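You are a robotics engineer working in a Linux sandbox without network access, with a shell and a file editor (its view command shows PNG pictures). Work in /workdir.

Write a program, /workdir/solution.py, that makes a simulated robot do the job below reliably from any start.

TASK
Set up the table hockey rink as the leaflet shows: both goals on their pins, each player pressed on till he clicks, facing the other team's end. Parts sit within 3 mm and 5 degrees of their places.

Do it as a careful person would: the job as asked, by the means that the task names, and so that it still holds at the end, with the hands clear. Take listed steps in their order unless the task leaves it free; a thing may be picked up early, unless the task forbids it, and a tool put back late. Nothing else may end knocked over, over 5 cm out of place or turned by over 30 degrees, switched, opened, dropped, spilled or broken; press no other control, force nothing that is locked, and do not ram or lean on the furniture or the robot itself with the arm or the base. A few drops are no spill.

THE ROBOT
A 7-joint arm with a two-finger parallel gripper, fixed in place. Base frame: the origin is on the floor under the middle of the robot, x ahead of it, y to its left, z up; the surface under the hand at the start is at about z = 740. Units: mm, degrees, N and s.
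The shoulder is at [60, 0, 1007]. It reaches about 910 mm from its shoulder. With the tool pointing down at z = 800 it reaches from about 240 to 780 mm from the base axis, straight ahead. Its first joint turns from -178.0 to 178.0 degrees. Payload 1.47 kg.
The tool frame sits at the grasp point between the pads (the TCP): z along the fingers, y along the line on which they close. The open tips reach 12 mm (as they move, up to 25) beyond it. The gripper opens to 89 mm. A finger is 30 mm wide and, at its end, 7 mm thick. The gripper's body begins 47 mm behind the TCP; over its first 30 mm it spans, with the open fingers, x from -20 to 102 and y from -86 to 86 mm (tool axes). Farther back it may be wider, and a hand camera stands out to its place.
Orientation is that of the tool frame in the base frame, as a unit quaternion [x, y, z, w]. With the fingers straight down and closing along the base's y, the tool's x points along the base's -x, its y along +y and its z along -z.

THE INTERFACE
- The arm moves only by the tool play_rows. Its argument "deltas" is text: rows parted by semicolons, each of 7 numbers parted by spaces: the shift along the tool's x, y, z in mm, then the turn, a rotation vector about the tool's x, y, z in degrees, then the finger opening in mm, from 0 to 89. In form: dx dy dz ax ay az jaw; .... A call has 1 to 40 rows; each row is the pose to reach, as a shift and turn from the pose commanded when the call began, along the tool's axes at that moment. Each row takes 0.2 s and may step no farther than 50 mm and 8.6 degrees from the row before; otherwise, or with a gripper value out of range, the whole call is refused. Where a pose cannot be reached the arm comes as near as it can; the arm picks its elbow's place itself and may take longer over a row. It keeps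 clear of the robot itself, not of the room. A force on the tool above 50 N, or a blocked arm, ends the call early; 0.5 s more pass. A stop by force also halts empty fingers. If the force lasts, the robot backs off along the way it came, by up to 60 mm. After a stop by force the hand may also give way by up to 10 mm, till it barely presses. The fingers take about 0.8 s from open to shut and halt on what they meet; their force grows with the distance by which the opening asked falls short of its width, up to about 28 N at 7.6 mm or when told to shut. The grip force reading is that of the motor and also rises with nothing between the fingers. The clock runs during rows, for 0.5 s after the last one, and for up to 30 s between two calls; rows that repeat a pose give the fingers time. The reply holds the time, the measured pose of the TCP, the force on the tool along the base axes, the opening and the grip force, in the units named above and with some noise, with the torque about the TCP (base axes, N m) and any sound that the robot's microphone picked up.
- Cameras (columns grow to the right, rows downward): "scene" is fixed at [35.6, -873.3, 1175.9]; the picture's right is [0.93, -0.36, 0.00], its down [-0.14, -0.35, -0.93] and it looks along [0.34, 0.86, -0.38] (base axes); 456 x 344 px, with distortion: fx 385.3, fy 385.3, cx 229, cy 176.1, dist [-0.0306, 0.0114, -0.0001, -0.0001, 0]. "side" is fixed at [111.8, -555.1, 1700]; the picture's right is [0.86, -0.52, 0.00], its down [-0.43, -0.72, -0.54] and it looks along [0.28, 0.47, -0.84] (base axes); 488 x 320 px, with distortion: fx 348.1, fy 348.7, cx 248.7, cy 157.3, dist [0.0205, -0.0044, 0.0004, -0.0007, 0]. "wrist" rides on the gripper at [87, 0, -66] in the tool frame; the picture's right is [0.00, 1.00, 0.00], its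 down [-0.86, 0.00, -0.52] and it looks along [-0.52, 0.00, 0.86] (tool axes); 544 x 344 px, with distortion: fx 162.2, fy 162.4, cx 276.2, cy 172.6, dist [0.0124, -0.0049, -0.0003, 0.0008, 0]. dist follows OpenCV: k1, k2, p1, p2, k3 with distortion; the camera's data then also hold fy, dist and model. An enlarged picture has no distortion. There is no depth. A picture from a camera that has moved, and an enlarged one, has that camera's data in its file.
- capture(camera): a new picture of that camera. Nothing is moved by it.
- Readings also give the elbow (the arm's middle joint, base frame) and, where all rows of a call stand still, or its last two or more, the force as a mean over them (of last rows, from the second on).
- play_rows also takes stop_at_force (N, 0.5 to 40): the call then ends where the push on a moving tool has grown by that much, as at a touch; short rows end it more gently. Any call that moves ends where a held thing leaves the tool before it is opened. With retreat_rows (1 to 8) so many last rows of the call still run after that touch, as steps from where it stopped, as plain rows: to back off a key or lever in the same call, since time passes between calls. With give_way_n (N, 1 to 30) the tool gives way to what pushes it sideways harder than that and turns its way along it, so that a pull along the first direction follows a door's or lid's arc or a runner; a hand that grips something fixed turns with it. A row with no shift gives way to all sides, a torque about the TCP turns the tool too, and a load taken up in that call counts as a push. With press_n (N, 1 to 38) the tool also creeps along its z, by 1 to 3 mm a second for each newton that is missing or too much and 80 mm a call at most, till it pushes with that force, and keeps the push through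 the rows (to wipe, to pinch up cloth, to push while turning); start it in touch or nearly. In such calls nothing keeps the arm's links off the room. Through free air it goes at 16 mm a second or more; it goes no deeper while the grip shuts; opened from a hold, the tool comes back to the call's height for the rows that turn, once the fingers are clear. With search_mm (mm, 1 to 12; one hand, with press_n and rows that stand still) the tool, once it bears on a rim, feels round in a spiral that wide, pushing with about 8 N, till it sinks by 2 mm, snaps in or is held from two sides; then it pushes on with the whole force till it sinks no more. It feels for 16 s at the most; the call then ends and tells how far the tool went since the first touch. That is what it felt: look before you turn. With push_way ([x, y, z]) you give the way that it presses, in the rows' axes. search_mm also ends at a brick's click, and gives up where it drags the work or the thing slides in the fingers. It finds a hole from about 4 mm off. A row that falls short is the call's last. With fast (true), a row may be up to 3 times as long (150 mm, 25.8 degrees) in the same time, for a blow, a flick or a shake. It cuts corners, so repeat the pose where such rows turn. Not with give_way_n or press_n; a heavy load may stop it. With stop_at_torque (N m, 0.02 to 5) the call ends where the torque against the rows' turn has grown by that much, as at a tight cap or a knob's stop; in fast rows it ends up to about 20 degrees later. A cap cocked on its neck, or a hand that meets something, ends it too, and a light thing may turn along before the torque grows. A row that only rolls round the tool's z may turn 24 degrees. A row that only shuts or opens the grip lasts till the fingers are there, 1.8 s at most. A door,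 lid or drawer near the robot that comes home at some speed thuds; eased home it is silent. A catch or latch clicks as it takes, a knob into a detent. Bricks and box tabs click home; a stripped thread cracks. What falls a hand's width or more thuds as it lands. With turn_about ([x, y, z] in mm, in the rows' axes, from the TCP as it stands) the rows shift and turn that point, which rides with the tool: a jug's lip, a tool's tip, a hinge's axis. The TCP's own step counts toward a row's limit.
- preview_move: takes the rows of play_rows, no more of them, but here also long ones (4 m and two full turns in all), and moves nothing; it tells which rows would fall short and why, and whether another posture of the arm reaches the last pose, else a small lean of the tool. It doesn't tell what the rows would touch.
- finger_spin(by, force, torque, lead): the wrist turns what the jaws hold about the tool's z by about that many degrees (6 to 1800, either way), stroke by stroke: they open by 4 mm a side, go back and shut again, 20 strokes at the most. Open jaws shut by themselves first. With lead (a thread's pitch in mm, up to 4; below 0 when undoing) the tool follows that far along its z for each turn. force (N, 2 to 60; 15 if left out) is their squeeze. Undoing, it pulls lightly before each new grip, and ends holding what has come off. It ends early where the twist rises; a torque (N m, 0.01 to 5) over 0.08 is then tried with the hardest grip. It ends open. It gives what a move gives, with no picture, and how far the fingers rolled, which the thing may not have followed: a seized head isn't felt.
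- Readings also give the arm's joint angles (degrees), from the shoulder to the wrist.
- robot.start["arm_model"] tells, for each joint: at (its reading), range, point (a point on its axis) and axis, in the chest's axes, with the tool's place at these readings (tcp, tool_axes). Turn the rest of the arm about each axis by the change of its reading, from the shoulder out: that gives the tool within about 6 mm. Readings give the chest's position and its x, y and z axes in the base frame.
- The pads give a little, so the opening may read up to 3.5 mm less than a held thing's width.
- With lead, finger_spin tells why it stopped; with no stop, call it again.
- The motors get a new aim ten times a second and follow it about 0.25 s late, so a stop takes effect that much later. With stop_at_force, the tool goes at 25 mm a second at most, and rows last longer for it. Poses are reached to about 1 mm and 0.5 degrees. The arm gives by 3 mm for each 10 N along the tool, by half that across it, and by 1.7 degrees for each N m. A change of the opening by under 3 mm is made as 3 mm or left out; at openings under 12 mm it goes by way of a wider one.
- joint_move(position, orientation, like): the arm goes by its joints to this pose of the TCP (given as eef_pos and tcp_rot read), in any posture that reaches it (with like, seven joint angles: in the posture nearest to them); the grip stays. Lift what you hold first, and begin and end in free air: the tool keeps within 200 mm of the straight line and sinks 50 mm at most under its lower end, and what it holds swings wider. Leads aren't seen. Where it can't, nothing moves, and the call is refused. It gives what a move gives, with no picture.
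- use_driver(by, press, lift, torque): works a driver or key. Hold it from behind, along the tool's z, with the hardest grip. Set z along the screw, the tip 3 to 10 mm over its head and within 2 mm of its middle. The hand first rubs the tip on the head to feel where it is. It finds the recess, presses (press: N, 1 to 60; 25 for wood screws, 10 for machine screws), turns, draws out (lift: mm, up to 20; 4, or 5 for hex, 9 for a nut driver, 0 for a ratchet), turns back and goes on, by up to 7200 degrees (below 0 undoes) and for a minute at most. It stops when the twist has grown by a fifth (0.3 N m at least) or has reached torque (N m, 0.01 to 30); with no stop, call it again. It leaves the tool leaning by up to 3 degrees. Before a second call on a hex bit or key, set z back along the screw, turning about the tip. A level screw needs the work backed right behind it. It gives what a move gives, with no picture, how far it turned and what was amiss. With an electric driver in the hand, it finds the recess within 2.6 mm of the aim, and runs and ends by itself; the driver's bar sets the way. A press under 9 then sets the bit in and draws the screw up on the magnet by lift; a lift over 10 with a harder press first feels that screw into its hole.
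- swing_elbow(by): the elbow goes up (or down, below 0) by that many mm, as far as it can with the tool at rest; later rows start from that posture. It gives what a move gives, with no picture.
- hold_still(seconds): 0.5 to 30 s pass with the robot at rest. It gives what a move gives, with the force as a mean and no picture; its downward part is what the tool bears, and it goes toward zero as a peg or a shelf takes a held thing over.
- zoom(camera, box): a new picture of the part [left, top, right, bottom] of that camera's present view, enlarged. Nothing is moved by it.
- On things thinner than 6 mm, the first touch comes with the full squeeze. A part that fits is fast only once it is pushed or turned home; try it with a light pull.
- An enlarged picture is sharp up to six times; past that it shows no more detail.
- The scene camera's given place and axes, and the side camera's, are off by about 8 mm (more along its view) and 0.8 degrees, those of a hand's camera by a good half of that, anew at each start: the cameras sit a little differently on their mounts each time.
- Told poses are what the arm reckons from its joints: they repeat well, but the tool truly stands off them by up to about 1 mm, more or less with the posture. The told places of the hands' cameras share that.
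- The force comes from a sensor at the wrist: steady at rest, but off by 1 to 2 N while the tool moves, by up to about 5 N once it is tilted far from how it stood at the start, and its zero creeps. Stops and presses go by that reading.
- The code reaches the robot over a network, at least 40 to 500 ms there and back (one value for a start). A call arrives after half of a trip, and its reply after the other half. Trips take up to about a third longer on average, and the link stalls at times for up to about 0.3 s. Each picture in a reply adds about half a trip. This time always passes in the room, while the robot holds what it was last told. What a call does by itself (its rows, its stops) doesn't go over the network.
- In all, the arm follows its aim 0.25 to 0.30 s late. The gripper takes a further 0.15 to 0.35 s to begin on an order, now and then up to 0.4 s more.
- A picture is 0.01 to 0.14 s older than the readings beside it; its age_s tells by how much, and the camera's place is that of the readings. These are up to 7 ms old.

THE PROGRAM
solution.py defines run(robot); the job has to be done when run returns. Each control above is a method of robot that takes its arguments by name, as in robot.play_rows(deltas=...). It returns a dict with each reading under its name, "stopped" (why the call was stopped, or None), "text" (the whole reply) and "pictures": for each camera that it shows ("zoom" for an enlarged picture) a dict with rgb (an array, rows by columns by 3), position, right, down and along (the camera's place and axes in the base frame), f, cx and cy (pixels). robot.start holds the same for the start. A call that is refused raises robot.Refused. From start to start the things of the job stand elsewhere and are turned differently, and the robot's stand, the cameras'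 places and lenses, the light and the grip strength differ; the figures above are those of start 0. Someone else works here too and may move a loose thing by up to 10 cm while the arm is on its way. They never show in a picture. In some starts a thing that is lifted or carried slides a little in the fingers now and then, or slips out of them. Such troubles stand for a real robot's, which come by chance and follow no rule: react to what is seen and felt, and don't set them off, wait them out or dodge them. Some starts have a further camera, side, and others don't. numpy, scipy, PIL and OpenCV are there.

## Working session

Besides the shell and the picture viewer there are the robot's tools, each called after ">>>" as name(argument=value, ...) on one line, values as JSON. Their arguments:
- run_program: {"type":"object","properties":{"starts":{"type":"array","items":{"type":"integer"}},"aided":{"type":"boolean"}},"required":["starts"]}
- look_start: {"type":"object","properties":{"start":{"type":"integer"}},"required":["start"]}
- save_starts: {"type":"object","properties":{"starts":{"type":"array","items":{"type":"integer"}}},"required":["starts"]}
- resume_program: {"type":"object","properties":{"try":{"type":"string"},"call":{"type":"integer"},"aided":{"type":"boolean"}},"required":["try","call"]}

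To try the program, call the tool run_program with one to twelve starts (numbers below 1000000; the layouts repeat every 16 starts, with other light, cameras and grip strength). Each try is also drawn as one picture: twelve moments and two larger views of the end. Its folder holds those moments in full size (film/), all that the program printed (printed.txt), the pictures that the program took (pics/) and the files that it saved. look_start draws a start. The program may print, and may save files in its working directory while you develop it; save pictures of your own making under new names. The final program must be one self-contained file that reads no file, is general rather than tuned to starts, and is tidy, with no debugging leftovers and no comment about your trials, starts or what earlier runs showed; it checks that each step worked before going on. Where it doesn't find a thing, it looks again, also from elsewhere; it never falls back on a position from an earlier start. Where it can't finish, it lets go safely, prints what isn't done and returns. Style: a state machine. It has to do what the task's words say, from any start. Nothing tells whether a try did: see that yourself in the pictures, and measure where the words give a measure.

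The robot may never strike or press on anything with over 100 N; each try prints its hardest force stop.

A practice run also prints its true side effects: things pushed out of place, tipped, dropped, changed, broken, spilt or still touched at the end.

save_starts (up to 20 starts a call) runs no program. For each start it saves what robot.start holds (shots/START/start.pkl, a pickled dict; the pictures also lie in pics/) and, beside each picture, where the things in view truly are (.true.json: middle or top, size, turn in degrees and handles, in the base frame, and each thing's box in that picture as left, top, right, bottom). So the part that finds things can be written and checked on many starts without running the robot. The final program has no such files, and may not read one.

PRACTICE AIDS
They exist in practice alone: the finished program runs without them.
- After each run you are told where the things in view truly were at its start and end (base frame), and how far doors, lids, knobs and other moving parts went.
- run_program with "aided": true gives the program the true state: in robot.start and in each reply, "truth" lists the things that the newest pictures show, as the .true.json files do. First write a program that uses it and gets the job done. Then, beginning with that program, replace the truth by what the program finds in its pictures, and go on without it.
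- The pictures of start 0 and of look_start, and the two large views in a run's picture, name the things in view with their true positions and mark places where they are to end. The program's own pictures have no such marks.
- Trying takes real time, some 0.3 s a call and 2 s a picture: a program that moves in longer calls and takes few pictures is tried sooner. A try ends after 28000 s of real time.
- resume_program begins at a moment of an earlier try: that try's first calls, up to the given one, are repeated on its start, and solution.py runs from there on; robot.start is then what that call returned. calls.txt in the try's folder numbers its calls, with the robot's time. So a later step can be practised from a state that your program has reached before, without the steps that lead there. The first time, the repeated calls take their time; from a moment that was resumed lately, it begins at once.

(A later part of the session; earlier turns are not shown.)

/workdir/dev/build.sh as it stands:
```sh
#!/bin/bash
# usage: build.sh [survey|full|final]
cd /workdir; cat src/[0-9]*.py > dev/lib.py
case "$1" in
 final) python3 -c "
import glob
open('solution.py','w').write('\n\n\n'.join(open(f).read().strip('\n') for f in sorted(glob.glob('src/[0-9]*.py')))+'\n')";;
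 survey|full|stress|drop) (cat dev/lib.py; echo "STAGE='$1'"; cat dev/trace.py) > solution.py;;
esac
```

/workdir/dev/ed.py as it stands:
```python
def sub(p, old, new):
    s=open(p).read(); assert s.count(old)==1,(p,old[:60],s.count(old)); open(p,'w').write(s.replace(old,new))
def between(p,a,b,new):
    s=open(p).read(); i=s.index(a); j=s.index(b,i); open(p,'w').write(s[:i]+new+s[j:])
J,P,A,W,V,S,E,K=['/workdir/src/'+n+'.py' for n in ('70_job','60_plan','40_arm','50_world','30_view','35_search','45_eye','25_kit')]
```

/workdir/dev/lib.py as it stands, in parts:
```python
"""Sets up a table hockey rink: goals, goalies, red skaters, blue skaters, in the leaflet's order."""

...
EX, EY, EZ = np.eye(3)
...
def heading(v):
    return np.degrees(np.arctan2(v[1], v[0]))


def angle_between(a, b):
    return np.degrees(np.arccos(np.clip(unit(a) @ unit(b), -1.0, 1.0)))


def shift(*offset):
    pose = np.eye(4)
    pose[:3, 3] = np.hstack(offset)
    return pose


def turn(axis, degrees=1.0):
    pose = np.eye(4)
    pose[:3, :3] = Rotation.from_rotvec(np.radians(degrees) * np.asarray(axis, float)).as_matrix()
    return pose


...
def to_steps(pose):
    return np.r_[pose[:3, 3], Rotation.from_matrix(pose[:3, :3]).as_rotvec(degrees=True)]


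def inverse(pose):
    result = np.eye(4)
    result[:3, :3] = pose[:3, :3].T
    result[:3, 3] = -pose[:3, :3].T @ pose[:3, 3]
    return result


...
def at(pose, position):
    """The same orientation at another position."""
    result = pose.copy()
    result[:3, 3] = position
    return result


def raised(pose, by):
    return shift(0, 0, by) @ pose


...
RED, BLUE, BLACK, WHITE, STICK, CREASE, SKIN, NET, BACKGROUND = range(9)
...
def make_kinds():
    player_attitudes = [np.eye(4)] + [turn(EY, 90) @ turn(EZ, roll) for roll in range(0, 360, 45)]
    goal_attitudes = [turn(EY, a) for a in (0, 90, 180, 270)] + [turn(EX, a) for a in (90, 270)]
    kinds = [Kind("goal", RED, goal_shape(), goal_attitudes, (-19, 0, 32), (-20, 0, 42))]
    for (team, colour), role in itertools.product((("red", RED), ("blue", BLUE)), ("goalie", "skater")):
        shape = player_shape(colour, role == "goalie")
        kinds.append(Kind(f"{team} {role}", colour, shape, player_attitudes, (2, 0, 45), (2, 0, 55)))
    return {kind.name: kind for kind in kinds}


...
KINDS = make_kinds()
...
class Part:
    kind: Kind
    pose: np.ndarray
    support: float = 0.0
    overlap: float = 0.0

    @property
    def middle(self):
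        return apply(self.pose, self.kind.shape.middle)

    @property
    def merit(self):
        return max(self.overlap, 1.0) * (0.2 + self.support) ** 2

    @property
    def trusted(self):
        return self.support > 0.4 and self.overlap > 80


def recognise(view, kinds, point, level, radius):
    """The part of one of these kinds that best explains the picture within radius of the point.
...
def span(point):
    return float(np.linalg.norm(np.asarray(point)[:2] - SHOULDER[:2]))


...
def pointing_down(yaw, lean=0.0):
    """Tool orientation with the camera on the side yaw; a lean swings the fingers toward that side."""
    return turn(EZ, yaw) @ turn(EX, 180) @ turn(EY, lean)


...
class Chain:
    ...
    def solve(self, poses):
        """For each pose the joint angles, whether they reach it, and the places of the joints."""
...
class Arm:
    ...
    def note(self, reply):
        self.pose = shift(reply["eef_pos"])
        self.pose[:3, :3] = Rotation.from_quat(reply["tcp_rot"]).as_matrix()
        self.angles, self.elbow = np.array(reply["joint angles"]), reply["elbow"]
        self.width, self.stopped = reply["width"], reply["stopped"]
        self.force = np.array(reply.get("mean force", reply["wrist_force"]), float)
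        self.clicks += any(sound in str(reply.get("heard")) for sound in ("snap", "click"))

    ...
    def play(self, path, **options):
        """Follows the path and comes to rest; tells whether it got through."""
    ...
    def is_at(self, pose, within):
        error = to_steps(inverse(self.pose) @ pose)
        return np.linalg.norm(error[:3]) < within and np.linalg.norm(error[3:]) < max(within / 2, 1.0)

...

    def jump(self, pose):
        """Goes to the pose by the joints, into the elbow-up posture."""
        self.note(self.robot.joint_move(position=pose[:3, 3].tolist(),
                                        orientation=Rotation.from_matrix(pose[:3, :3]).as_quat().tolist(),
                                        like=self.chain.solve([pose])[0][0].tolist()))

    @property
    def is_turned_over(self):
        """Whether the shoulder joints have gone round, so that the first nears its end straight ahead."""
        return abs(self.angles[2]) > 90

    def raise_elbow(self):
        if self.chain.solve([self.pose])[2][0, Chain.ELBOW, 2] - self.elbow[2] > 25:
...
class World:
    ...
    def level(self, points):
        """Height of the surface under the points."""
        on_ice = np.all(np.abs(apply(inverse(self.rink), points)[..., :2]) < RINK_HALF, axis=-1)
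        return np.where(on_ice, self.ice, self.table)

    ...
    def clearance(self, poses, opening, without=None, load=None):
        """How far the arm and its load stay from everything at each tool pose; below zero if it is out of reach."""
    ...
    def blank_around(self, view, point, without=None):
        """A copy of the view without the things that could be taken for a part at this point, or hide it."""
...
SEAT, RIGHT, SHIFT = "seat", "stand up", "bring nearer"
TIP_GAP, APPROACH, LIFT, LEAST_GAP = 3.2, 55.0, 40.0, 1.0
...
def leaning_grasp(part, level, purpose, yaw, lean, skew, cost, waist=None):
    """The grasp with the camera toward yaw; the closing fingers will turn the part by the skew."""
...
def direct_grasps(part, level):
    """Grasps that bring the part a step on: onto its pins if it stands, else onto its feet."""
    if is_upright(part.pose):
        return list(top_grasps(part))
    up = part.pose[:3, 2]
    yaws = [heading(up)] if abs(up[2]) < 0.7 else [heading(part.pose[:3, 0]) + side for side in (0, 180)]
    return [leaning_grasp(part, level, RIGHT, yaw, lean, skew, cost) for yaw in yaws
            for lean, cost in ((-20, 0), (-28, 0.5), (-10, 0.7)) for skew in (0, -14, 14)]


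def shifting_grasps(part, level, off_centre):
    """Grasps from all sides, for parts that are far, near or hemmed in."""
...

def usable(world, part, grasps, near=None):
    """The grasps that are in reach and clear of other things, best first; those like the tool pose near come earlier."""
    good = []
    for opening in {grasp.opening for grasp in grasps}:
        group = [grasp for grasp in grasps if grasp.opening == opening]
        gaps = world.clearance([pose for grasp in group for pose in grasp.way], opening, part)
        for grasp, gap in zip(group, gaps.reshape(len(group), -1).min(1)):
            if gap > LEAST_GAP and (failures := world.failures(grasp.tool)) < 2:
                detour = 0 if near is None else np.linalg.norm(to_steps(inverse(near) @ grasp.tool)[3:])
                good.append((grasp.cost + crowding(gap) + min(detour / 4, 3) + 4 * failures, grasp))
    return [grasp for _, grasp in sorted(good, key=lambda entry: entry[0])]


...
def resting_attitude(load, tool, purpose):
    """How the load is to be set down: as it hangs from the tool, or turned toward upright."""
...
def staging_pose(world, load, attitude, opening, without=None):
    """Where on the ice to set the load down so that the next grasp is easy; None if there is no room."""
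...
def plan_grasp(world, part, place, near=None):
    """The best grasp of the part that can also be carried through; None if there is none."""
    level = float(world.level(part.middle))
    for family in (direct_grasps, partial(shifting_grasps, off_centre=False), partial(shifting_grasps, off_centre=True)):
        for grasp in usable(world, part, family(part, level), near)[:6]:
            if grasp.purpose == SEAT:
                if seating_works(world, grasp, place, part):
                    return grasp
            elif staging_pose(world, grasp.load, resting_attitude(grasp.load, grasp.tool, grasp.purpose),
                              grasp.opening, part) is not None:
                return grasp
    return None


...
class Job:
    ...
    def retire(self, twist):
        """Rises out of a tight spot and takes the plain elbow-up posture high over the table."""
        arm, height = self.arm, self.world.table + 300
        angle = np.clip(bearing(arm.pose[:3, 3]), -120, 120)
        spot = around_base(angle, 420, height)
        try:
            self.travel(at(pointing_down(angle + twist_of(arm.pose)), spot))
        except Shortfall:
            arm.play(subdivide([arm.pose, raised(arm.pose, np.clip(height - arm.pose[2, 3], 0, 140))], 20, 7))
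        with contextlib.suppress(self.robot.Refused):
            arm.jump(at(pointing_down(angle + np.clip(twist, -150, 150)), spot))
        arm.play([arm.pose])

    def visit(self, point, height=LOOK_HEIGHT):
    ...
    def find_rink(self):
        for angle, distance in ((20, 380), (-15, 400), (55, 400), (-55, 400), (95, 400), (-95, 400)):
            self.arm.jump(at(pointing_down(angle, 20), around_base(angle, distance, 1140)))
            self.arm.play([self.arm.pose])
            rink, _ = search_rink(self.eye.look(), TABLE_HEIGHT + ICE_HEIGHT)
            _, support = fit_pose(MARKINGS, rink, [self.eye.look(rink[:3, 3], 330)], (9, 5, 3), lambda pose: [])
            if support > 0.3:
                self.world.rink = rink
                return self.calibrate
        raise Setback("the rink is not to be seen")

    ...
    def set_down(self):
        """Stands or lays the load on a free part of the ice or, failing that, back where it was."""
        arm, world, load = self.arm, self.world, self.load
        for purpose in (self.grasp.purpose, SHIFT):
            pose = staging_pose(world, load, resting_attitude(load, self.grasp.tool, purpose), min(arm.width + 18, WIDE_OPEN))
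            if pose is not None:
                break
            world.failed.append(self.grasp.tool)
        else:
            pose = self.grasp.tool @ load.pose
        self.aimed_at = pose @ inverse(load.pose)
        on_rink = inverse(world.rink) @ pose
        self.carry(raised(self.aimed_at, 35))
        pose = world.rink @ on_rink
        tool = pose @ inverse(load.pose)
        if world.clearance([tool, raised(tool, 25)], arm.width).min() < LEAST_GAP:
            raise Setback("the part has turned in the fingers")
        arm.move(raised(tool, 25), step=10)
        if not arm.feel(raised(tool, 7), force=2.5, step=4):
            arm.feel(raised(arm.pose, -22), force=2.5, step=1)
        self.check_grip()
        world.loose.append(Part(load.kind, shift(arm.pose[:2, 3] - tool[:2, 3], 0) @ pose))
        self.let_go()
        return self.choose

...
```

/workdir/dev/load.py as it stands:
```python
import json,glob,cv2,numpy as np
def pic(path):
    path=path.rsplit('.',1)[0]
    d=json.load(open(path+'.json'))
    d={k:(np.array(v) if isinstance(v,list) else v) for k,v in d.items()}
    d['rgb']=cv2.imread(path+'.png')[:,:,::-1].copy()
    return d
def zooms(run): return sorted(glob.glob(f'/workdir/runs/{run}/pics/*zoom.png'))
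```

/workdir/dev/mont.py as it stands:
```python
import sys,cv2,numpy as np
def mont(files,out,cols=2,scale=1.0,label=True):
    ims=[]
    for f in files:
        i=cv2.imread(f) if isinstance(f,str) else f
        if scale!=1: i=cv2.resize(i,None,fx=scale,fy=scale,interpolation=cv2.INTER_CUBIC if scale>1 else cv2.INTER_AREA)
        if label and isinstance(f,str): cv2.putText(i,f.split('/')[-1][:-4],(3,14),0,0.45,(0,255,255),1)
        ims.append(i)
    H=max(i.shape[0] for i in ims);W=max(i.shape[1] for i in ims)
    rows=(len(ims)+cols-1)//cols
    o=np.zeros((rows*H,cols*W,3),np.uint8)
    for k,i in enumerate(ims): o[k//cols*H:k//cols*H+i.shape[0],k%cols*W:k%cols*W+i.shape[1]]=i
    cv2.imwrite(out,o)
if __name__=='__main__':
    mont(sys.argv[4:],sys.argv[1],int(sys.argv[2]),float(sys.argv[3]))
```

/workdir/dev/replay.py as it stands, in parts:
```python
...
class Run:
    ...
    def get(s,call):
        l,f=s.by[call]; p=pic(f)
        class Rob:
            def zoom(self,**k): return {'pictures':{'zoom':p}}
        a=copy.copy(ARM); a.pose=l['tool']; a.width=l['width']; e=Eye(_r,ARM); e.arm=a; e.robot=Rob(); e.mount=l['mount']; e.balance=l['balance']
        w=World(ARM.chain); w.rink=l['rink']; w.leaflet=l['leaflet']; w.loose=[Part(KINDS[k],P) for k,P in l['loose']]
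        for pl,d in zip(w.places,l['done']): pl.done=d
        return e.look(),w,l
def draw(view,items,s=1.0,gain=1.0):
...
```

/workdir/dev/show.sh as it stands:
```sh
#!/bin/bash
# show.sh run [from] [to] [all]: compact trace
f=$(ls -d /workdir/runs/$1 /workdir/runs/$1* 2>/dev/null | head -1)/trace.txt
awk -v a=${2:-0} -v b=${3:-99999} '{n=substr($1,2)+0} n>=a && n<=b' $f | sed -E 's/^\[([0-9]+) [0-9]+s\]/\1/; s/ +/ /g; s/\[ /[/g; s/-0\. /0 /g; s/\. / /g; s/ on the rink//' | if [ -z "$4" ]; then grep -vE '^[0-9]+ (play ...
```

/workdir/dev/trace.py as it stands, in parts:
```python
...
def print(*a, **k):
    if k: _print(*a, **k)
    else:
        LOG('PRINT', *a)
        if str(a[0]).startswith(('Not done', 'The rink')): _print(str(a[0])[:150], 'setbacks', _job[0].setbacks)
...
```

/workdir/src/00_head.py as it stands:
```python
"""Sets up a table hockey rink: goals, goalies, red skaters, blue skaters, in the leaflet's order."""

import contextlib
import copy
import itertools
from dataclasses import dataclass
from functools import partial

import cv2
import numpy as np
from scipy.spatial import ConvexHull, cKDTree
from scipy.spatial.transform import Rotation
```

```bash
cd /workdir; f() { grep -v "scan\|== choose\|trial lift\|PRINT\|fit fit_rink\|== carry\|== recover\|fit aim" | sed 's/blue skater at/bs/; s/blue skater/bs/' | cut -c1-140; }; dev/show.sh 020_start8 686 1000 | f | head -24; echo ...; dev/show.sh 020_start8 686 1000 | f | grep "== take\|^[0-9]* load" | tail -8; echo; echo START3;  dev/show.sh 020_start3 675 2000 | f | head -26; dev/show.sh 020_start3 675 2000 | f | grep "identify\|== approach" | awk '{print $2,$3,$6,$7,$8,$9}' | sort | uniq -c | sort -rn | head -3
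cd dev; cat > t_a.py <<'EOF'
from replay import *
import re
ims=[]
r=Run('020_start8'); v,w,l=r.get(577); ims.append(draw(v,[]))
txt=open(r.dir+'/trace.txt').read(); c=int(re.findall(r'\[(\d+) \d+s\] look_again',txt)[-1]); v,w,l=r.get(c); ims.append(draw(v,[(p.kind.shape,p.pose) for p in w.loose]))
r=Run('020_start3'); txt=open(r.dir+'/trace.txt').read(); cs=[int(x) for x in re.findall(r'\[(\d+) \d+s\] identify',txt)]
for c in (cs[-8],cs[-1]):
    v,w,l=r.get(c); ims.append(draw(v,[]))
cv2.imwrite('/workdir/v/a.png',np.vstack([np.hstack(ims[:2]),np.hstack(ims[2:])]))
EOF
python3 t_a.py
```

```text
689 identify [501.6 188.4 788.3] bs [489.2 180.4 782.3] up[0.87, 0.36, -0.34] x[-0.31, -0.13, -0.94] s0.82 o687 OK 1.6s
689 == approach bs (85, -50) bring nearer tw165 lean15 op40 c10.6
692 look_again True [0 0.7 0.6 0 0 -0.8]
693 == take bs (85, -50) bring nearer tw165 lean15 op40 c10.6
699 load 0.86 [0.8 0.7 -0.2 -3.9 0.1 -12.9] w 26.5
699 == set_down
702 load 0.74 [0.1 -0.1 -0.4 -0.1 0 0.1] w 26.5
705 play_ [402.2 234.5 805 ] w 26.5 F [0.7 0.7 1 ] q [28, 7, 11, 139, -27, 38, -66] TOUCH 
707 == approach bs (85, -50) bring nearer tw-73 lean0 op40 c8.0
710 look_again True [1.2 -0.5 -0.5 -0.3 0.3 -1 ]
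711 == take bs (85, -50) bring nearer tw-73 lean0 op40 c8.0
717 load 0.6 [0.5 0.1 -0.7 0.2 1 -0.5] w 24.8
717 == set_down
722 load 0.52 [-0.2 0 -0.2 0.6 0.3 0.2] w 24.8
725 play_ [506.6 141.5 802 ] w 24.8 F [0.1 0.5 1.4] q [16, 15, 2, 128, -2, 37, 18] TOUCH 
727 == approach bs (85, -50) bring nearer tw-15 lean0 op40 c8.0
729 look_again True [0.2 -0.7 0 -0.3 1.1 0 ]
730 == take bs (85, -50) bring nearer tw-15 lean0 op40 c8.0
736 load 0.52 [1 0.3 -0.9 0 1.3 0.1] w 24.8
736 == set_down
739 load 0.54 [-0.1 -0.5 -0.1 0.2 0.3 0 ] w 24.8
742 play_ [505.4 141.8 802.2] w 24.8 F [0.8 0.6 1.1] q [15, 15, 3, 128, -1, 38, 16] TOUCH 
744 == approach bs (85, -50) bring nearer tw-15 lean0 op40 c8.0
746 look_again True [0.4 -0.9 -0.6 -0.5 1.2 -0.3]
...
872 load 0.53 [0.3 0.2 -0.9 1.3 1.1 0.1] w 24.8
875 load 0.55 [-0.2 0.1 0 0.1 0.1 0.1] w 24.8
883 == take bs (85, -50) bring nearer tw-17 lean0 op40 c8.0
890 load 0.53 [0.6 0.3 -0.8 0.7 0.8 -0.2] w 24.8
893 load 0.51 [0.2 0 -0.4 0.4 -0.1 0.2] w 24.8
901 == take bs (85, -50) bring nearer tw-16 lean0 op40 c8.0
907 load 0.53 [-0.2 0.5 -0.5 0.7 1.5 -0.7] w 24.8
910 load 0.53 [0.1 -0.2 -0.4 0.3 0.2 0.1] w 24.8

START3
678 identify [353.1 -508.6 753.5] bs [369.6 -507.6 746.6] up[-0.94, -0.05, -0.33] x[0.33, 0.03, -0.94] s0.76 o607 OK 1.5s
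678 == approach bs (35, 15) bring nearer tw-117 lean0 op40 c8.0
680 look_again True [-0.6 -0.6 -0.2 0 0.5 0.4]
681 == take bs (35, 15) bring nearer tw-117 lean0 op40 c8.0
687 load 0.69 [0.3 0.1 0 -0.4 -0.6 0.3] w 24.8
687 == set_down
691 load 0.57 [0.5 0.5 -0.2 -0.2 0.3 0 ] w 24.8
694 play_ [519.9 -125.7 801.5] w 24.8 F [0.5 -0.5 0.7] q [-8, 16, -7, 126, 4, 38, -1] TOUCH 
696 == approach bs (35, 15) bring nearer tw-2 lean0 op40 c8.0
698 look_again True [1.2 0.1 0.4 -0.4 -0.3 0 ]
699 == take bs (35, 15) bring nearer tw-2 lean0 op40 c8.0
705 load 0.58 [-0.6 0.6 0.3 0.1 0.7 0.6] w 24.8
705 == set_down
708 load 0.58 [-0.3 -0.3 0 0 -0.1 0 ] w 24.8
711 play_ [521.5 -126.6 801.8] w 24.8 F [0.7 -0.4 0.7] q [-8, 16, -7, 126, 3, 37, -1] TOUCH 
713 == approach bs (35, 15) bring nearer tw-2 lean0 op40 c8.0
715 look_again True [0.2 -0.3 0.8 -0.2 0.7 0.1]
716 == take bs (35, 15) bring nearer tw-2 lean0 op40 c8.0
722 load 0.57 [-0.6 0.8 -0.1 -0.1 0.4 1.5] w 24.8
722 == set_down
725 load 0.57 [0.3 -0.3 -0.4 0.1 0.1 0 ] w 24.8
728 play_ [521 -126.1 801.7] w 24.8 F [0.2 0 0.6] q [-8, 16, -7, 126, 3, 38, 0] TOUCH 
730 == approach bs (35, 15) bring nearer tw-3 lean0 op40 c8.0
732 look_again True [0.5 0 0.8 0 0.4 -0.2]
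733 == take bs (35, 15) bring nearer tw-3 lean0 op40 c8.0
739 load 0.57 [-0.5 0.6 0 0 0.8 0.9] w 24.8
      2 == approach 15) bring nearer tw-3
      2 == approach 15) bring nearer tw-2
      1 identify [353.1 bs [369.6 -507.6 746.6]
```

View /workdir/v/a.png

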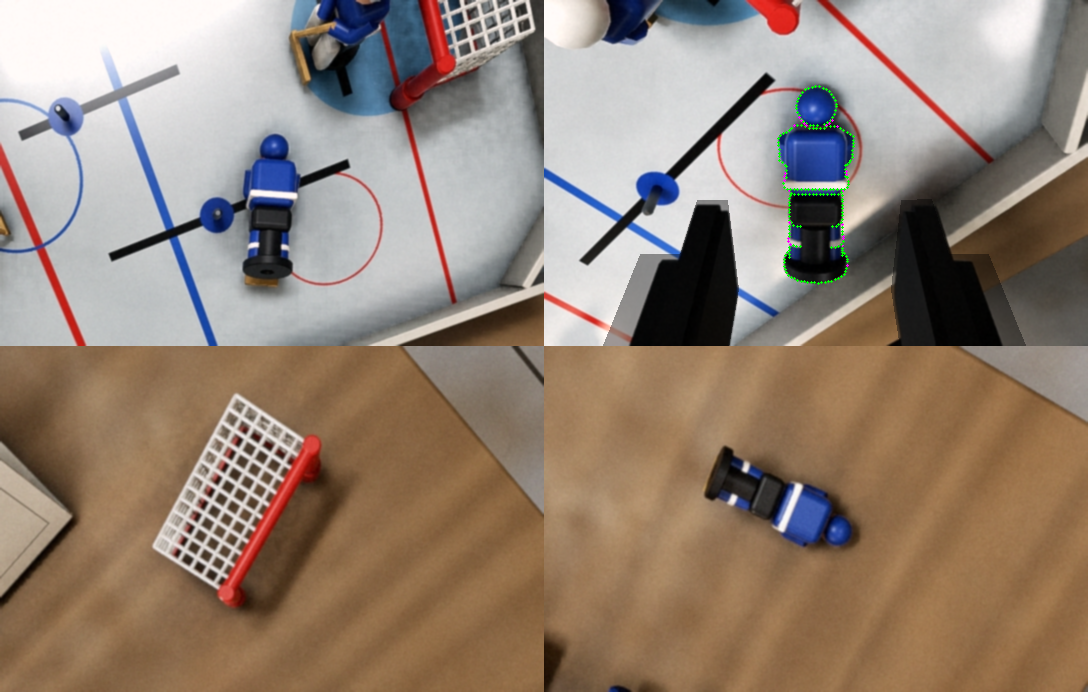

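```bash
cd /workdir/dev; python3 - <<'EOF'
from ed import *
sub(P,'''    yaws = [heading(up)] if abs(up[2]) < 0.7 else [heading(part.pose[:3, 0]) + side for side in (0, 180)]
    return [leaning_grasp(part, level, RIGHT, yaw, lean, skew, cost) for yaw in yaws
            for lean, cost in ((-20, 0), (-28, 0.5), (-10, 0.7)) for skew in (0, -14, 14)]
''','''    if abs(up[2]) < 0.7:
        yaws, head_down = [heading(up)], np.clip(angle_between(up, EZ) - 94, 0, 16)
    else:
        yaws, head_down = [heading(part.pose[:3, 0]) + side for side in (0, 180)], 0
    return [leaning_grasp(part, level, RIGHT, yaw, max(lean - head_down, -41), skew, cost) for yaw in yaws
            for lean, cost in ((-20, 0), (-28, 0.5), (-10, 0.7)) for skew in (0, -14, 14)]
''')
sub(K,"player_attitudes = [np.eye(4)] + [","player_attitudes = [np.eye(4), turn(EY, 108)] + [")
between(A,'    def jump(self, pose):','    @property\n    def is_turned_over','''    def jump(self, pose):
        """Goes by the joints into the elbow-up posture, at the pose or, if no way is found there, near it."""
        for offset in ((0, 0, 0), (20, 0, -20), (0, 30, 10), (0, -30, 10), (-30, 0, -10)):
            near = shift(offset) @ pose
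            with contextlib.suppress(self.robot.Refused):
                self.note(self.robot.joint_move(position=near[:3, 3].tolist(),
                                                orientation=Rotation.from_matrix(near[:3, :3]).as_quat().tolist(),
                                                like=self.chain.solve([near])[0][0].tolist()))
                break
        self.play([self.pose])

''')
sub(J,'''        with contextlib.suppress(self.robot.Refused):
            arm.jump(at(pointing_down(angle + np.clip(twist, -150, 150)), spot))
        arm.play([arm.pose])
''','''        arm.jump(at(pointing_down(angle + np.clip(twist, -150, 150)), spot))
''')
sub(J,'''            self.arm.play([self.arm.pose])
''','')
EOF
./build.sh drop; cat > t_f.py <<'EOF'
from replay import *
import re,time
for name,calls in (('020_start8',(692,710,729)),('020_start3',(680,698))):
  r=Run(name)
  for c in calls:
    v,w,l=r.get(c); q=min((p for p in w.loose if p.pose[2,2]<-0.2),key=lambda p:p.pose[2,2]); t=time.time()
    g=plan_grasp(w,q,w.places[-2]); s=''
    if g:
        P=staging_pose(w,g.load,resting_attitude(g.load,g.tool,g.purpose),g.opening,q); T=P@inverse(g.load.pose)
        s=f'{g.purpose} lean{angle_between(g.tool[:3,2],-EZ):.0f} op{g.opening} c{g.cost:.1f} gap{w.clearance(g.way,g.opening,q).min():.1f} -> lean{angle_between(T[:3,2],-EZ):.0f} z{T[2,3]-w.ice:.0f} gap{w.clearance([T],g.opening,q)[0]:.1f} load{to_steps(g.load.pose)[:3]}'
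    print(name[4:],c,f'{time.time()-t:.1f}s',q.pose[:3,2].round(2).tolist(),s)
r=Run('020_start8'); v,w,l=r.get(577); p=np.array([503.8,187.4,788.3]); q=recognise(w.blank_around(v,p),[k for k in KINDS.values() if k.colour==BLUE],p,w.ice,30); print(q.kind.name,q.support,q.pose[:3,2].round(2).tolist())
EOF
python3 t_f.py; cd ..; for x in "1 304" "1 621" "3 278" "3 392" "8 405"; do set -- $x; echo "-- $x"; head -$2 runs/020_start$1/trace.txt | tail -14 | grep "load\|== take\|play_" | tail -4 | cut -c1-190; done
```

```text
start8 692 3.3s [0.87, 0.36, -0.34] bring nearer lean15 op40.0 c10.6 gap7.8 -> lean15 z32 gap12.8 load[39.9 -0.1 -5.2]
start8 710 1.4s [0.74, -0.59, -0.34] stand up lean36 op40.0 c0.0 gap16.8 -> lean74 z42 gap10.1 load[-34.4   0.   31.8]
start8 729 4.2s [0.94, 0.04, -0.33] bring nearer lean0 op40.0 c8.0 gap20.8 -> lean0 z28 gap12.3 load[-41.9   0.    2.2]
start3 680 1.4s [-0.94, -0.05, -0.33] stand up lean35 op40.0 c0.0 gap17.9 -> lean74 z42 gap8.1 load[-33.7   0.   33. ]
start3 698 1.4s [0.9, -0.28, -0.35] stand up lean36 op40.0 c1.8 gap10.8 -> lean74 z42 gap8.3 load[-34.4   0.   31.5]
blue skater 0.8680790662765503 [0.87, 0.36, -0.33]
-- 1 304
[222 401s]     play_ [ 535.4 -152.2  885.8] w 21.3 F [-0.3  0.1  0.3] q [-13, 11, -5, 118, 1, 52, -6]  
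[223 404s]     play_ [ 570.  -119.2  886. ] w 21.3 F [ 0.1 -0.1  0.5] q [-2, 6, -9, 132, -29, 23, 54]  
[224 408s]     play_ [632.9 -29.7 857.2] w 21.3 F [-0.5 -1.2  0.1] q [27, 63, -13, 65, -51, 103, 132]  
[226 408s] load 0.33 [ 6.4 -1.3 -4.3 -0.5  1.4 -2.2] w 21.3
-- 1 621
[464 813s]     play_ [470.1 -96.1 886.6] w 21.9 F [-0.1 -0.2 -0.1] q [-4, -2, -10, 133, 1, 50, 29]  
[465 818s]     play_ [533.2  67.3 886.8] w 21.9 F [-0.4 -0.3 -0.4] q [6, 27, -22, 107, 54, 89, -138]  
[466 820s]     play_ [539.5 112.  857.8] w 21.9 F [-1.3 -0.7  0.1] q [1, 58, -12, 64, 46, 120, -144]  
[468 820s] load 0.41 [-2.4 -0.1  5.7 -2.8 -7.9 -1.2] w 21.9
-- 3 278
[198 431s]     play_ [ 463.4 -243.1  844.5] w 22.3 F [-0.2 -0.1  0. ] q [2, 20, -37, 116, 15, 59, -5]  
[199 431s] load 0.38 [-2.   4.4  1.7  2.8 -1.  12.8] w 22.3
[200 438s]     play_ [ 495.6 -206.5  856.1] w 22.3 F [-1.   2.1  0.7] q [49, 42, -50, 125, -59, 59, 131]  
[203 440s] load 0.51 [ 3.6  0.4 -2.5  1.4  0.5  0.3] w 22.3
-- 3 392
[286 601s]     play_ [ 434.3 -475.4  809.3] w 21.1 F [0.1 0.1 0.6] q [-32, 34, -21, 102, 7, 38, -140]  
[287 601s] load 0.58 [ 1.4 -0.2 -0.5 -1.7 -0.7 -0.8] w 21.1
[288 608s]     play_ [463.6 -18.2 853.7] w 20.8 F [-1.7  2.4 -2. ] q [-34, 42, 6, 101, 42, 104, -151]  
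[290 608s] load 0.44 [ 2.  -0.4 -1.4  0.7 -1.9 -0.1] w 20.8
-- 8 405
[304 584s]     play_ [526.2 231.  820.5] w 38.3 F [0.5 0.9 0.5] q [40, 70, 13, 51, -52, 122, 143]  
[305 586s]     play_ [528.1 262.8 831.1] w 38.3 F [0.5 0.9 0.3] q [47, 86, 9, 20, -55, 131, 130]  ['out of reach, approached as far as the arm can: row 4 (row 4: the arm is stretched; short 
[306 587s]     play_ [527.7 263.7 832.5] w 38.3 F [0.5 0.8 0.3] q [47, 85, 8, 20, -55, 131, 130]  ['out of reach, approached as far as the arm can: row 1 (row 1: the arm is stretched; short 
[307 588s]     play_ [527.6 264.6 832.2] w 38.3 F [0.5 0.9 0.2] q [47, 85, 8, 21, -55, 131, 131]  ['out of reach, approached as far as the arm can: row 1 (row 1: the arm is stretched; short 
```

```bash
cd /workdir/dev; python3 - <<'EOF'
from ed import *
sub(J,'''        if world.clearance([tool, raised(tool, 25)], arm.width).min() < LEAST_GAP:''','''        if not arm.is_at(raised(tool, 35), 8) and world.clearance([tool, raised(tool, 25)], arm.width).min() < LEAST_GAP:''')
EOF
./build.sh drop; ./show.sh 020_start1 30 60 | grep -v "scan\|== choose" | cut -c1-170;  ./show.sh 020_start1 41 45 all | grep play_ | cut -c1-120
```

```text
30 identify [368.5 -12.9 755.1] blue skater [361.8 -26.3 752.4] up[0.85, 0.53, 0.03] x[0.53, -0.84, -0.11] s0.73 o506 OK 1.6s
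33 identify [363.3 -204 755.1] red skater [369.6 -213.4 754.6] up[-0.99, 0.16, 0.04] x[-0.15, -0.95, 0.27] s0.61 o746 OK 2.1s
34 identify [609 -351.6 755.1] red goalie [603.4 -362.2 753.8] up[0.25, 0.97, -0.01] x[-0.97, 0.25, -0.04] s0.68 o384 OK 2.2s
35 identify [458.1 -388.6 755.1] blue skater [460.2 -377.4 752.5] up[-0.66, -0.75, 0.03] x[-0.75, 0.65, -0.12] s0.77 o497 OK 1.6s
38 identify [650.7 -366 755.1] goal [666.3 -360.3 763.4] up[0.0, 0.0, 1.0] x[-0.96, -0.29, 0.0] s0.98 o941 OK 1.9s
38 == approach goal at (180, -0) seat tw-133 lean0 op89 c0.0
40 look_again True [-0.9 -1.2 0.1 0 0 0 ]
41 == take goal at (180, -0) seat tw-133 lean0 op89 c0.0
44 PRINT take: the fingers are empty
44 SETBACK in take the fingers are empty
44 == recover
49 identify [716.6 -399.2 755.1] goal [727 -389.4 763.4] up[0.0, 0.0, 1.0] x[-0.96, -0.27, 0.0] s0.89 o1010 OK 2.1s
49 == approach goal at (-180, 0) bring nearer tw145 lean15 op48 c8.8
53 look_again True [1.5 0.2 0 -0.1 0 0 ]
54 == take goal at (-180, 0) bring nearer tw145 lean15 op48 c8.8
59 trial lift 0.0
42 play_ [671.3 -358 838.2] w 88.8 F [-0.3 -0.1 0.1] q [-29, 61, -3, 45, 3, 74, 131] 
43 play_ [671.7 -357.4 783 ] w 88.8 F [-0.1 -0.5 0.1] q [-30, 64, -1, 48, 1, 68, 133] 
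44 play_ [671.8 -357.4 783.2] w 0.0 F [-0.2 -0.5 0.2] q [-30, 64, -1, 48, 1, 68, 133] 
45 play_ [671.8 -357.4 783.2] w 40.0 F [-0.2 -0.5 0.2] q [-30, 64, -1, 48, 1, 68, 133] 
```

>>> run_program(starts=[12,3,8,5,10])

```text
start 12: the program ran to its end; ended at 1121 s after 648 calls; force stops 0; side effects: none; picture: runs/022_start12/film.png
truly, at the start (base frame, mm): table hockey rink middle [470.0, 22.0, 767.0], turned -91.0 degrees; hockey goal middle [455.0, 468.0, 762.0], turned 46.0 degrees; hockey goal middle [422.0, -381.0, 762.0], turned -21.0 degrees; red hockey goalie middle [500.0, -378.0, 752.0], turned 78.0 degrees; red hockey skater middle [452.0, 359.0, 754.0], turned 92.0 degrees; red hockey skater middle [361.0, 372.0, 754.0], turned 117.0 degrees; red hockey skater middle [314.0, -395.0, 754.0], turned 155.0 degrees; blue hockey goalie middle [275.0, 361.0, 752.0], turned -71.0 degrees; blue hockey skater middle [258.0, -190.0, 751.0], turned 66.0 degrees; blue hockey skater middle [249.0, -387.0, 751.0], turned 68.0 degrees; blue hockey skater middle [275.0, 536.0, 751.0], turned 78.0 degrees; leaflet middle [756.0, 106.0, 873.0], turned -96.0 degrees
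truly, at the end (base frame, mm): table hockey rink middle [470.0, 22.0, 767.0], turned -91.0 degrees; hockey goal middle [473.0, 218.0, 796.0], turned -91.0 degrees; hockey goal middle [467.0, -173.0, 796.0], turned 89.0 degrees; red hockey goalie middle [473.0, 177.0, 806.0], turned -93.0 degrees; red hockey skater middle [567.0, -71.0, 806.0], turned -90.0 degrees; red hockey skater middle [456.0, 50.0, 806.0], turned -91.0 degrees; red hockey skater middle [522.0, 99.0, 806.0], turned -91.0 degrees; blue hockey goalie middle [468.0, -132.0, 806.0], turned -90.0 degrees; blue hockey skater middle [373.0, 116.0, 806.0], turned -91.0 degrees; blue hockey skater middle [485.0, -6.0, 806.0], turned -90.0 degrees; blue hockey skater middle [370.0, 64.0, 790.0], turned 29.0 degrees; leaflet middle [756.0, 106.0, 873.0], turned -96.0 degrees
Not done: blue skater at (85, -50) on the rink setbacks 6

start 3: the program ran to its end; ended at 1545 s after 768 calls; force stops 0; side effects: none; picture: runs/022_start3/film.png
truly, at the start (base frame, mm): table hockey rink middle [446.0, -114.0, 767.0], turned -90.0 degrees; hockey goal middle [486.0, 331.0, 762.0], turned 41.0 degrees; hockey goal middle [602.0, -501.0, 762.0], turned -166.0 degrees; red hockey goalie middle [432.0, -489.0, 752.0], turned 177.0 degrees; red hockey skater middle [587.0, 246.0, 754.0], turned -107.0 degrees; red hockey skater middle [256.0, 168.0, 754.0], turned 11.0 degrees; red hockey skater middle [228.0, -515.0, 754.0], turned -47.0 degrees; blue hockey goalie middle [242.0, 13.0, 752.0], turned -4.0 degrees; blue hockey skater middle [334.0, -513.0, 751.0], turned -103.0 degrees; blue hockey skater middle [267.0, -400.0, 751.0], turned -77.0 degrees; blue hockey skater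 middle [405.0, 246.0, 751.0], turned -26.0 degrees; leaflet middle [754.0, -237.0, 873.0], turned -91.0 degrees
truly, at the end (base frame, mm): table hockey rink middle [446.0, -114.0, 767.0], turned -90.0 degrees; hockey goal middle [446.0, -309.0, 796.0], turned 90.0 degrees; hockey goal middle [446.0, 82.0, 796.0], turned -90.0 degrees; red hockey goalie middle [446.0, 41.0, 806.0], turned -90.0 degrees; red hockey skater middle [496.0, -36.0, 806.0], turned -90.0 degrees; red hockey skater middle [544.0, -206.0, 806.0], turned -90.0 degrees; red hockey skater middle [431.0, -86.0, 806.0], turned -89.0 degrees; blue hockey goalie middle [446.0, -268.0, 806.0], turned -92.0 degrees; blue hockey skater middle [348.0, -21.0, 806.0], turned -88.0 degrees; blue hockey skater middle [461.0, -141.0, 806.0], turned -89.0 degrees; blue hockey skater middle [396.0, -191.0, 806.0], turned -90.0 degrees; leaflet middle [754.0, -237.0, 873.0], turned -91.0 degrees
The rink is set up. setbacks 4

start 8: the program ran to its end; ended at 1317 s after 717 calls; force stops 0; side effects: none; picture: runs/022_start8/film.png
truly, at the start (base frame, mm): table hockey rink middle [449.0, 295.0, 767.0], turned -42.0 degrees; hockey goal middle [336.0, 682.0, 762.0], turned 105.0 degrees; hockey goal middle [852.0, 105.0, 762.0], turned 130.0 degrees; red hockey goalie middle [704.0, 286.0, 752.0], turned -2.0 degrees; red hockey skater middle [178.0, 285.0, 754.0], turned -64.0 degrees; red hockey skater middle [192.0, 656.0, 754.0], turned -85.0 degrees; red hockey skater middle [655.0, -33.0, 754.0], turned 154.0 degrees; blue hockey goalie middle [73.0, 483.0, 752.0], turned 42.0 degrees; blue hockey skater middle [786.0, 13.0, 751.0], turned -160.0 degrees; blue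 hockey skater middle [588.0, -82.0, 751.0], turned 64.0 degrees; blue hockey skater middle [81.0, 585.0, 751.0], turned 96.0 degrees
truly, at the end (base frame, mm): table hockey rink middle [449.0, 295.0, 767.0], turned -42.0 degrees; hockey goal middle [304.0, 427.0, 796.0], turned -42.0 degrees; hockey goal middle [593.0, 164.0, 796.0], turned 138.0 degrees; red hockey goalie middle [334.0, 399.0, 806.0], turned -43.0 degrees; red hockey skater middle [583.0, 306.0, 806.0], turned -42.0 degrees; red hockey skater middle [425.0, 385.0, 806.0], turned -42.0 degrees; red hockey skater middle [418.0, 303.0, 806.0], turned -41.0 degrees; blue hockey goalie middle [563.0, 191.0, 806.0], turned -42.0 degrees; blue hockey skater middle [314.0, 285.0, 806.0], turned -42.0 degrees; blue hockey skater middle [479.0, 287.0, 806.0], turned -41.0 degrees; blue hockey skater middle [472.0, 206.0, 806.0], turned -43.0 degrees; leaflet middle [728.0, 498.0, 873.0], turned -42.0 degrees
The rink is set up. setbacks 4

start 5: the program ran to its end; ended at 1648 s after 839 calls; force stops 0; side effects: none; picture: runs/022_start5/film.png
truly, at the start (base frame, mm): table hockey rink middle [503.0, 94.0, 767.0], turned -92.0 degrees; hockey goal middle [615.0, 478.0, 762.0], turned -49.0 degrees; hockey goal middle [495.0, -296.0, 762.0], turned -89.0 degrees; red hockey goalie middle [349.0, -377.0, 752.0], turned 96.0 degrees; red hockey skater middle [384.0, 572.0, 754.0], turned 125.0 degrees; red hockey skater middle [459.0, 465.0, 754.0], turned -21.0 degrees; red hockey skater middle [608.0, -271.0, 754.0], turned 108.0 degrees; blue hockey goalie middle [317.0, 378.0, 752.0], turned 166.0 degrees; blue hockey skater middle [315.0, -282.0, 751.0], turned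 -25.0 degrees; blue hockey skater middle [410.0, -241.0, 751.0], turned -97.0 degrees; blue hockey skater middle [307.0, 265.0, 751.0], turned -36.0 degrees; leaflet middle [795.0, 125.0, 873.0], turned -89.0 degrees
truly, at the end (base frame, mm): table hockey rink middle [503.0, 94.0, 767.0], turned -92.0 degrees; hockey goal middle [510.0, 289.0, 796.0], turned -92.0 degrees; hockey goal middle [496.0, -102.0, 796.0], turned 88.0 degrees; red hockey goalie middle [509.0, 248.0, 806.0], turned -92.0 degrees; red hockey skater middle [556.0, 170.0, 806.0], turned -91.0 degrees; red hockey skater middle [597.0, -2.0, 806.0], turned -93.0 degrees; red hockey skater middle [489.0, 122.0, 806.0], turned -91.0 degrees; blue hockey goalie middle [497.0, -61.0, 806.0], turned -92.0 degrees; blue hockey skater middle [517.0, 65.0, 806.0], turned -91.0 degrees; blue hockey skater middle [450.0, 18.0, 806.0], turned -92.0 degrees; blue hockey skater middle [408.0, 189.0, 806.0], turned -92.0 degrees; leaflet middle [795.0, 125.0, 873.0], turned -89.0 degrees
The rink is set up. setbacks 5

start 10: the program ran to its end; ended at 1524 s after 748 calls; force stops 0; side effects: none; picture: runs/022_start10/film.png
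truly, at the start (base frame, mm): table hockey rink middle [438.0, 315.0, 767.0], turned -43.0 degrees; hockey goal middle [169.0, 704.0, 762.0], turned 132.0 degrees; hockey goal middle [814.0, 252.0, 762.0], turned 102.0 degrees; red hockey goalie middle [663.0, 9.0, 752.0], turned 75.0 degrees; red hockey skater middle [153.0, 532.0, 754.0], turned 40.0 degrees; red hockey skater middle [373.0, 773.0, 754.0], turned -26.0 degrees; red hockey skater middle [576.0, -49.0, 754.0], turned 44.0 degrees; blue hockey goalie middle [55.0, 543.0, 752.0], turned -110.0 degrees; blue hockey skater middle [757.0, 133.0, 751.0], turned 142.0 degrees; blue hockey skater middle [411.0, 55.0, 751.0], turned 66.0 degrees; blue hockey skater middle [231.0, 606.0, 751.0], turned 128.0 degrees
truly, at the end (base frame, mm): table hockey rink middle [438.0, 315.0, 767.0], turned -43.0 degrees; hockey goal middle [294.0, 447.0, 796.0], turned -43.0 degrees; hockey goal middle [582.0, 182.0, 796.0], turned 137.0 degrees; red hockey goalie middle [325.0, 419.0, 806.0], turned -44.0 degrees; red hockey skater middle [408.0, 323.0, 806.0], turned -43.0 degrees; red hockey skater middle [572.0, 324.0, 806.0], turned -42.0 degrees; red hockey skater middle [415.0, 404.0, 806.0], turned -43.0 degrees; blue hockey goalie middle [552.0, 210.0, 806.0], turned -40.0 degrees; blue hockey skater middle [469.0, 307.0, 806.0], turned -42.0 degrees; blue hockey skater middle [304.0, 305.0, 806.0], turned -42.0 degrees; blue hockey skater middle [461.0, 225.0, 806.0], turned -42.0 degrees; leaflet middle [641.0, 566.0, 873.0], turned -43.0 degrees
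The rink is set up. setbacks 1
```

```bash
cd /workdir; grep -n "FORCED\|SETBACK\|STOP" runs/022_start12/trace.txt | cut -c1-150; for s in 3 8 5 10; do echo "--- $s: $(grep -c FORCED runs/022_start$s/trace.txt) forced;" $(grep "SETBACK" runs/022_start$s/trace.txt | grep -v "slipped out" | cut -d' ' -f5- | sort | uniq -c) "; natural: $(grep -c 'held thing left' runs/022_start$s/trace.txt)"; done; dev/show.sh 022_start12 430 1000 | grep "identify\|SETBACK\|FORCED\|== take" | sed 's/blue skater at/bs/; s/blue skater/bs/' | cut -c1-140 | tail -16
```

```text
62:[52 89s] FORCED drop goal [ 466.2 -178.5  886.5]
66:[54 94s] SETBACK in carry_to_pins the part has slipped out
413:[318 555s] FORCED drop red skater [486.5 288.4 885.2]
417:[320 559s] SETBACK in set_down the part has slipped out
781:[601 1027s] FORCED drop blue skater [413.8 133.3 892.8]
785:[603 1031s] SETBACK in set_down the part has slipped out
817:[627 1074s] FORCED drop blue skater [425.   66.7 928.8]
821:[629 1078s] SETBACK in set_down the part has slipped out
836:[638 1095s] SETBACK in choose no blue skater can be taken
845:[643 1109s] SETBACK in choose no blue skater can be taken
--- 3: 4 forced; ; natural: 0
--- 8: 4 forced; ; natural: 0
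--- 5: 4 forced; 1 set_down the arm fell short ; natural: 0
--- 10: 1 forced; ; natural: 0
434 == take red skater at (-85, 50) seat tw139 lean0 op42 c0.0
478 == take bs (85, -50) stand up tw18 lean10 op40 c0.7
495 == take bs (-85, -98) seat tw-114 lean0 op42 c0.0
538 == take bs (85, -50) stand up tw40 lean20 op40 c0.0
555 == take bs (35, 15) seat tw-144 lean0 op42 c0.0
587 == take bs (85, -50) stand up tw-79 lean20 op40 c0.0
601 FORCED drop bs [413.8 133.3 892.8]
603 SETBACK in set_down the part has slipped out
608 identify [450.9 98.6 788.9] bs [438.1 99 785.9] up[0.71, -0.7, 0.03] x[-0.69, -0.71, -0.12] s0.76 o599 OK 1.5s
612 == take bs (85, -50) stand up tw-72 lean10 op48 c2.5
627 FORCED drop bs [425 66.7 928.8]
629 SETBACK in set_down the part has slipped out
634 identify [363.6 57.8 788.9] bs [369.6 64.1 790.1] up[-0.87, -0.49, -0.08] x[-0.06, -0.05, 1.0] s0.78 o543 OK 1.6s
638 SETBACK in choose no bs can be taken
643 SETBACK in choose no bs can be taken
```

```bash
cd /workdir/dev; cat > t_f.py <<'EOF'
from replay import *
import re,time
r=Run('022_start12'); v,w,l=r.get(634); cv2.imwrite('/workdir/v/a.png',draw(v,[]))
v,w,l=r.get(643); q=w.loose[0]; lv=float(w.level(q.middle))
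print(len(w.loose),w.unknown,to_steps(inverse(w.rink)@q.pose),span(q.middle))
for fam in (direct_grasps, partial(shifting_grasps, off_centre=False), partial(shifting_grasps, off_centre=True)):
    gs=fam(q,lv); gaps=np.array([w.clearance(g.way,g.opening,q).min() for g in gs]); u=usable(w,q,gs)
    print(len(gs),'usable',len(u),'best gaps',np.sort(gaps)[::-1][:5],'unreach',(gaps<0).sum())
    for g in u[:6]: print('   ',g.purpose,g.opening,round(g.cost,1),staging_pose(w,g.load,resting_attitude(g.load,g.tool,g.purpose),g.opening,q) is not None)
EOF
python3 t_f.py
```

```text
1 [] [-56.5 -73.1   9.9  95.2 -53.8  87.5] 316.54771256901466
9 usable 0 best gaps [ 0.  0.  0. -1. -1.] unreach 6
144 usable 0 best gaps [0.7 0.7 0.  0.  0. ] unreach 55
378 usable 0 best gaps [0.6 0.6 0.6 0.6 0.4] unreach 151
```

View /workdir/v/a.png

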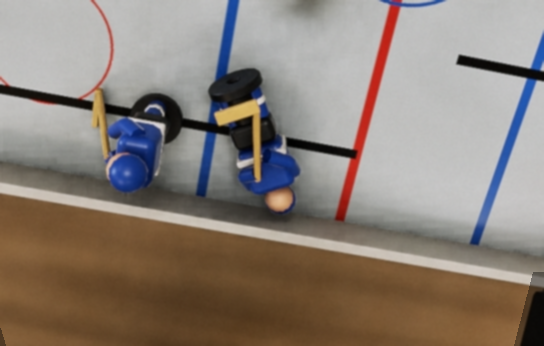

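```bash
cd /workdir/dev; python3 - <<'EOF'
from ed import *
sub('/workdir/src/00_head.py','from dataclasses import dataclass','from dataclasses import dataclass, replace')
sub(P,'''def usable(world''','''def snug_grasps(part, level):
    """The last resort: the same with the fingers opened barely wider than the part."""
    return [replace(grasp, opening=grasp.opening - 7) for off_centre in (False, True)
            for grasp in shifting_grasps(part, level, off_centre) if grasp.opening < 80]


def usable(world''')
sub(P,'''    for family in (direct_grasps, partial(shifting_grasps, off_centre=False), partial(shifting_grasps, off_centre=True)):
''','''    for family in (direct_grasps, partial(shifting_grasps, off_centre=False),
                   partial(shifting_grasps, off_centre=True), snug_grasps):
''')
EOF
./build.sh drop; cat > t_f.py <<'EOF'
from replay import *
import re,time
r=Run('022_start12')
v,w,l=r.get(643); q=w.loose[0]; lv=float(w.level(q.middle))
gs=snug_grasps(q,lv); u=usable(w,q,gs); print(len(u))
for g in u[:6]: print('   ',g.purpose,g.opening,round(g.cost,1),round(w.clearance(g.way,g.opening,q).min(),1),to_steps(g.load.pose))
t=time.time(); g=plan_grasp(w,q,w.places[-2]); print(g and g.cost,time.time()-t)
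EOF
python3 t_f.py
```

```text
4
    bring nearer 33.0 9.8 2.2 [-24.4   0.   28.3  -0.7 100.6  -0.6]
    bring nearer 33.0 9.8 2.2 [  24.4   -0.    28.3 -138.1   -0.9  114.7]
    bring nearer 37.0 10.9 1.2 [-29.1  -0.   18.   -0.6  85.6  -0.6]
    bring nearer 37.0 10.9 1.2 [  29.1    0.    18.  -121.9   -0.8  131.7]
9.816666666666666 4.793522596359253
```

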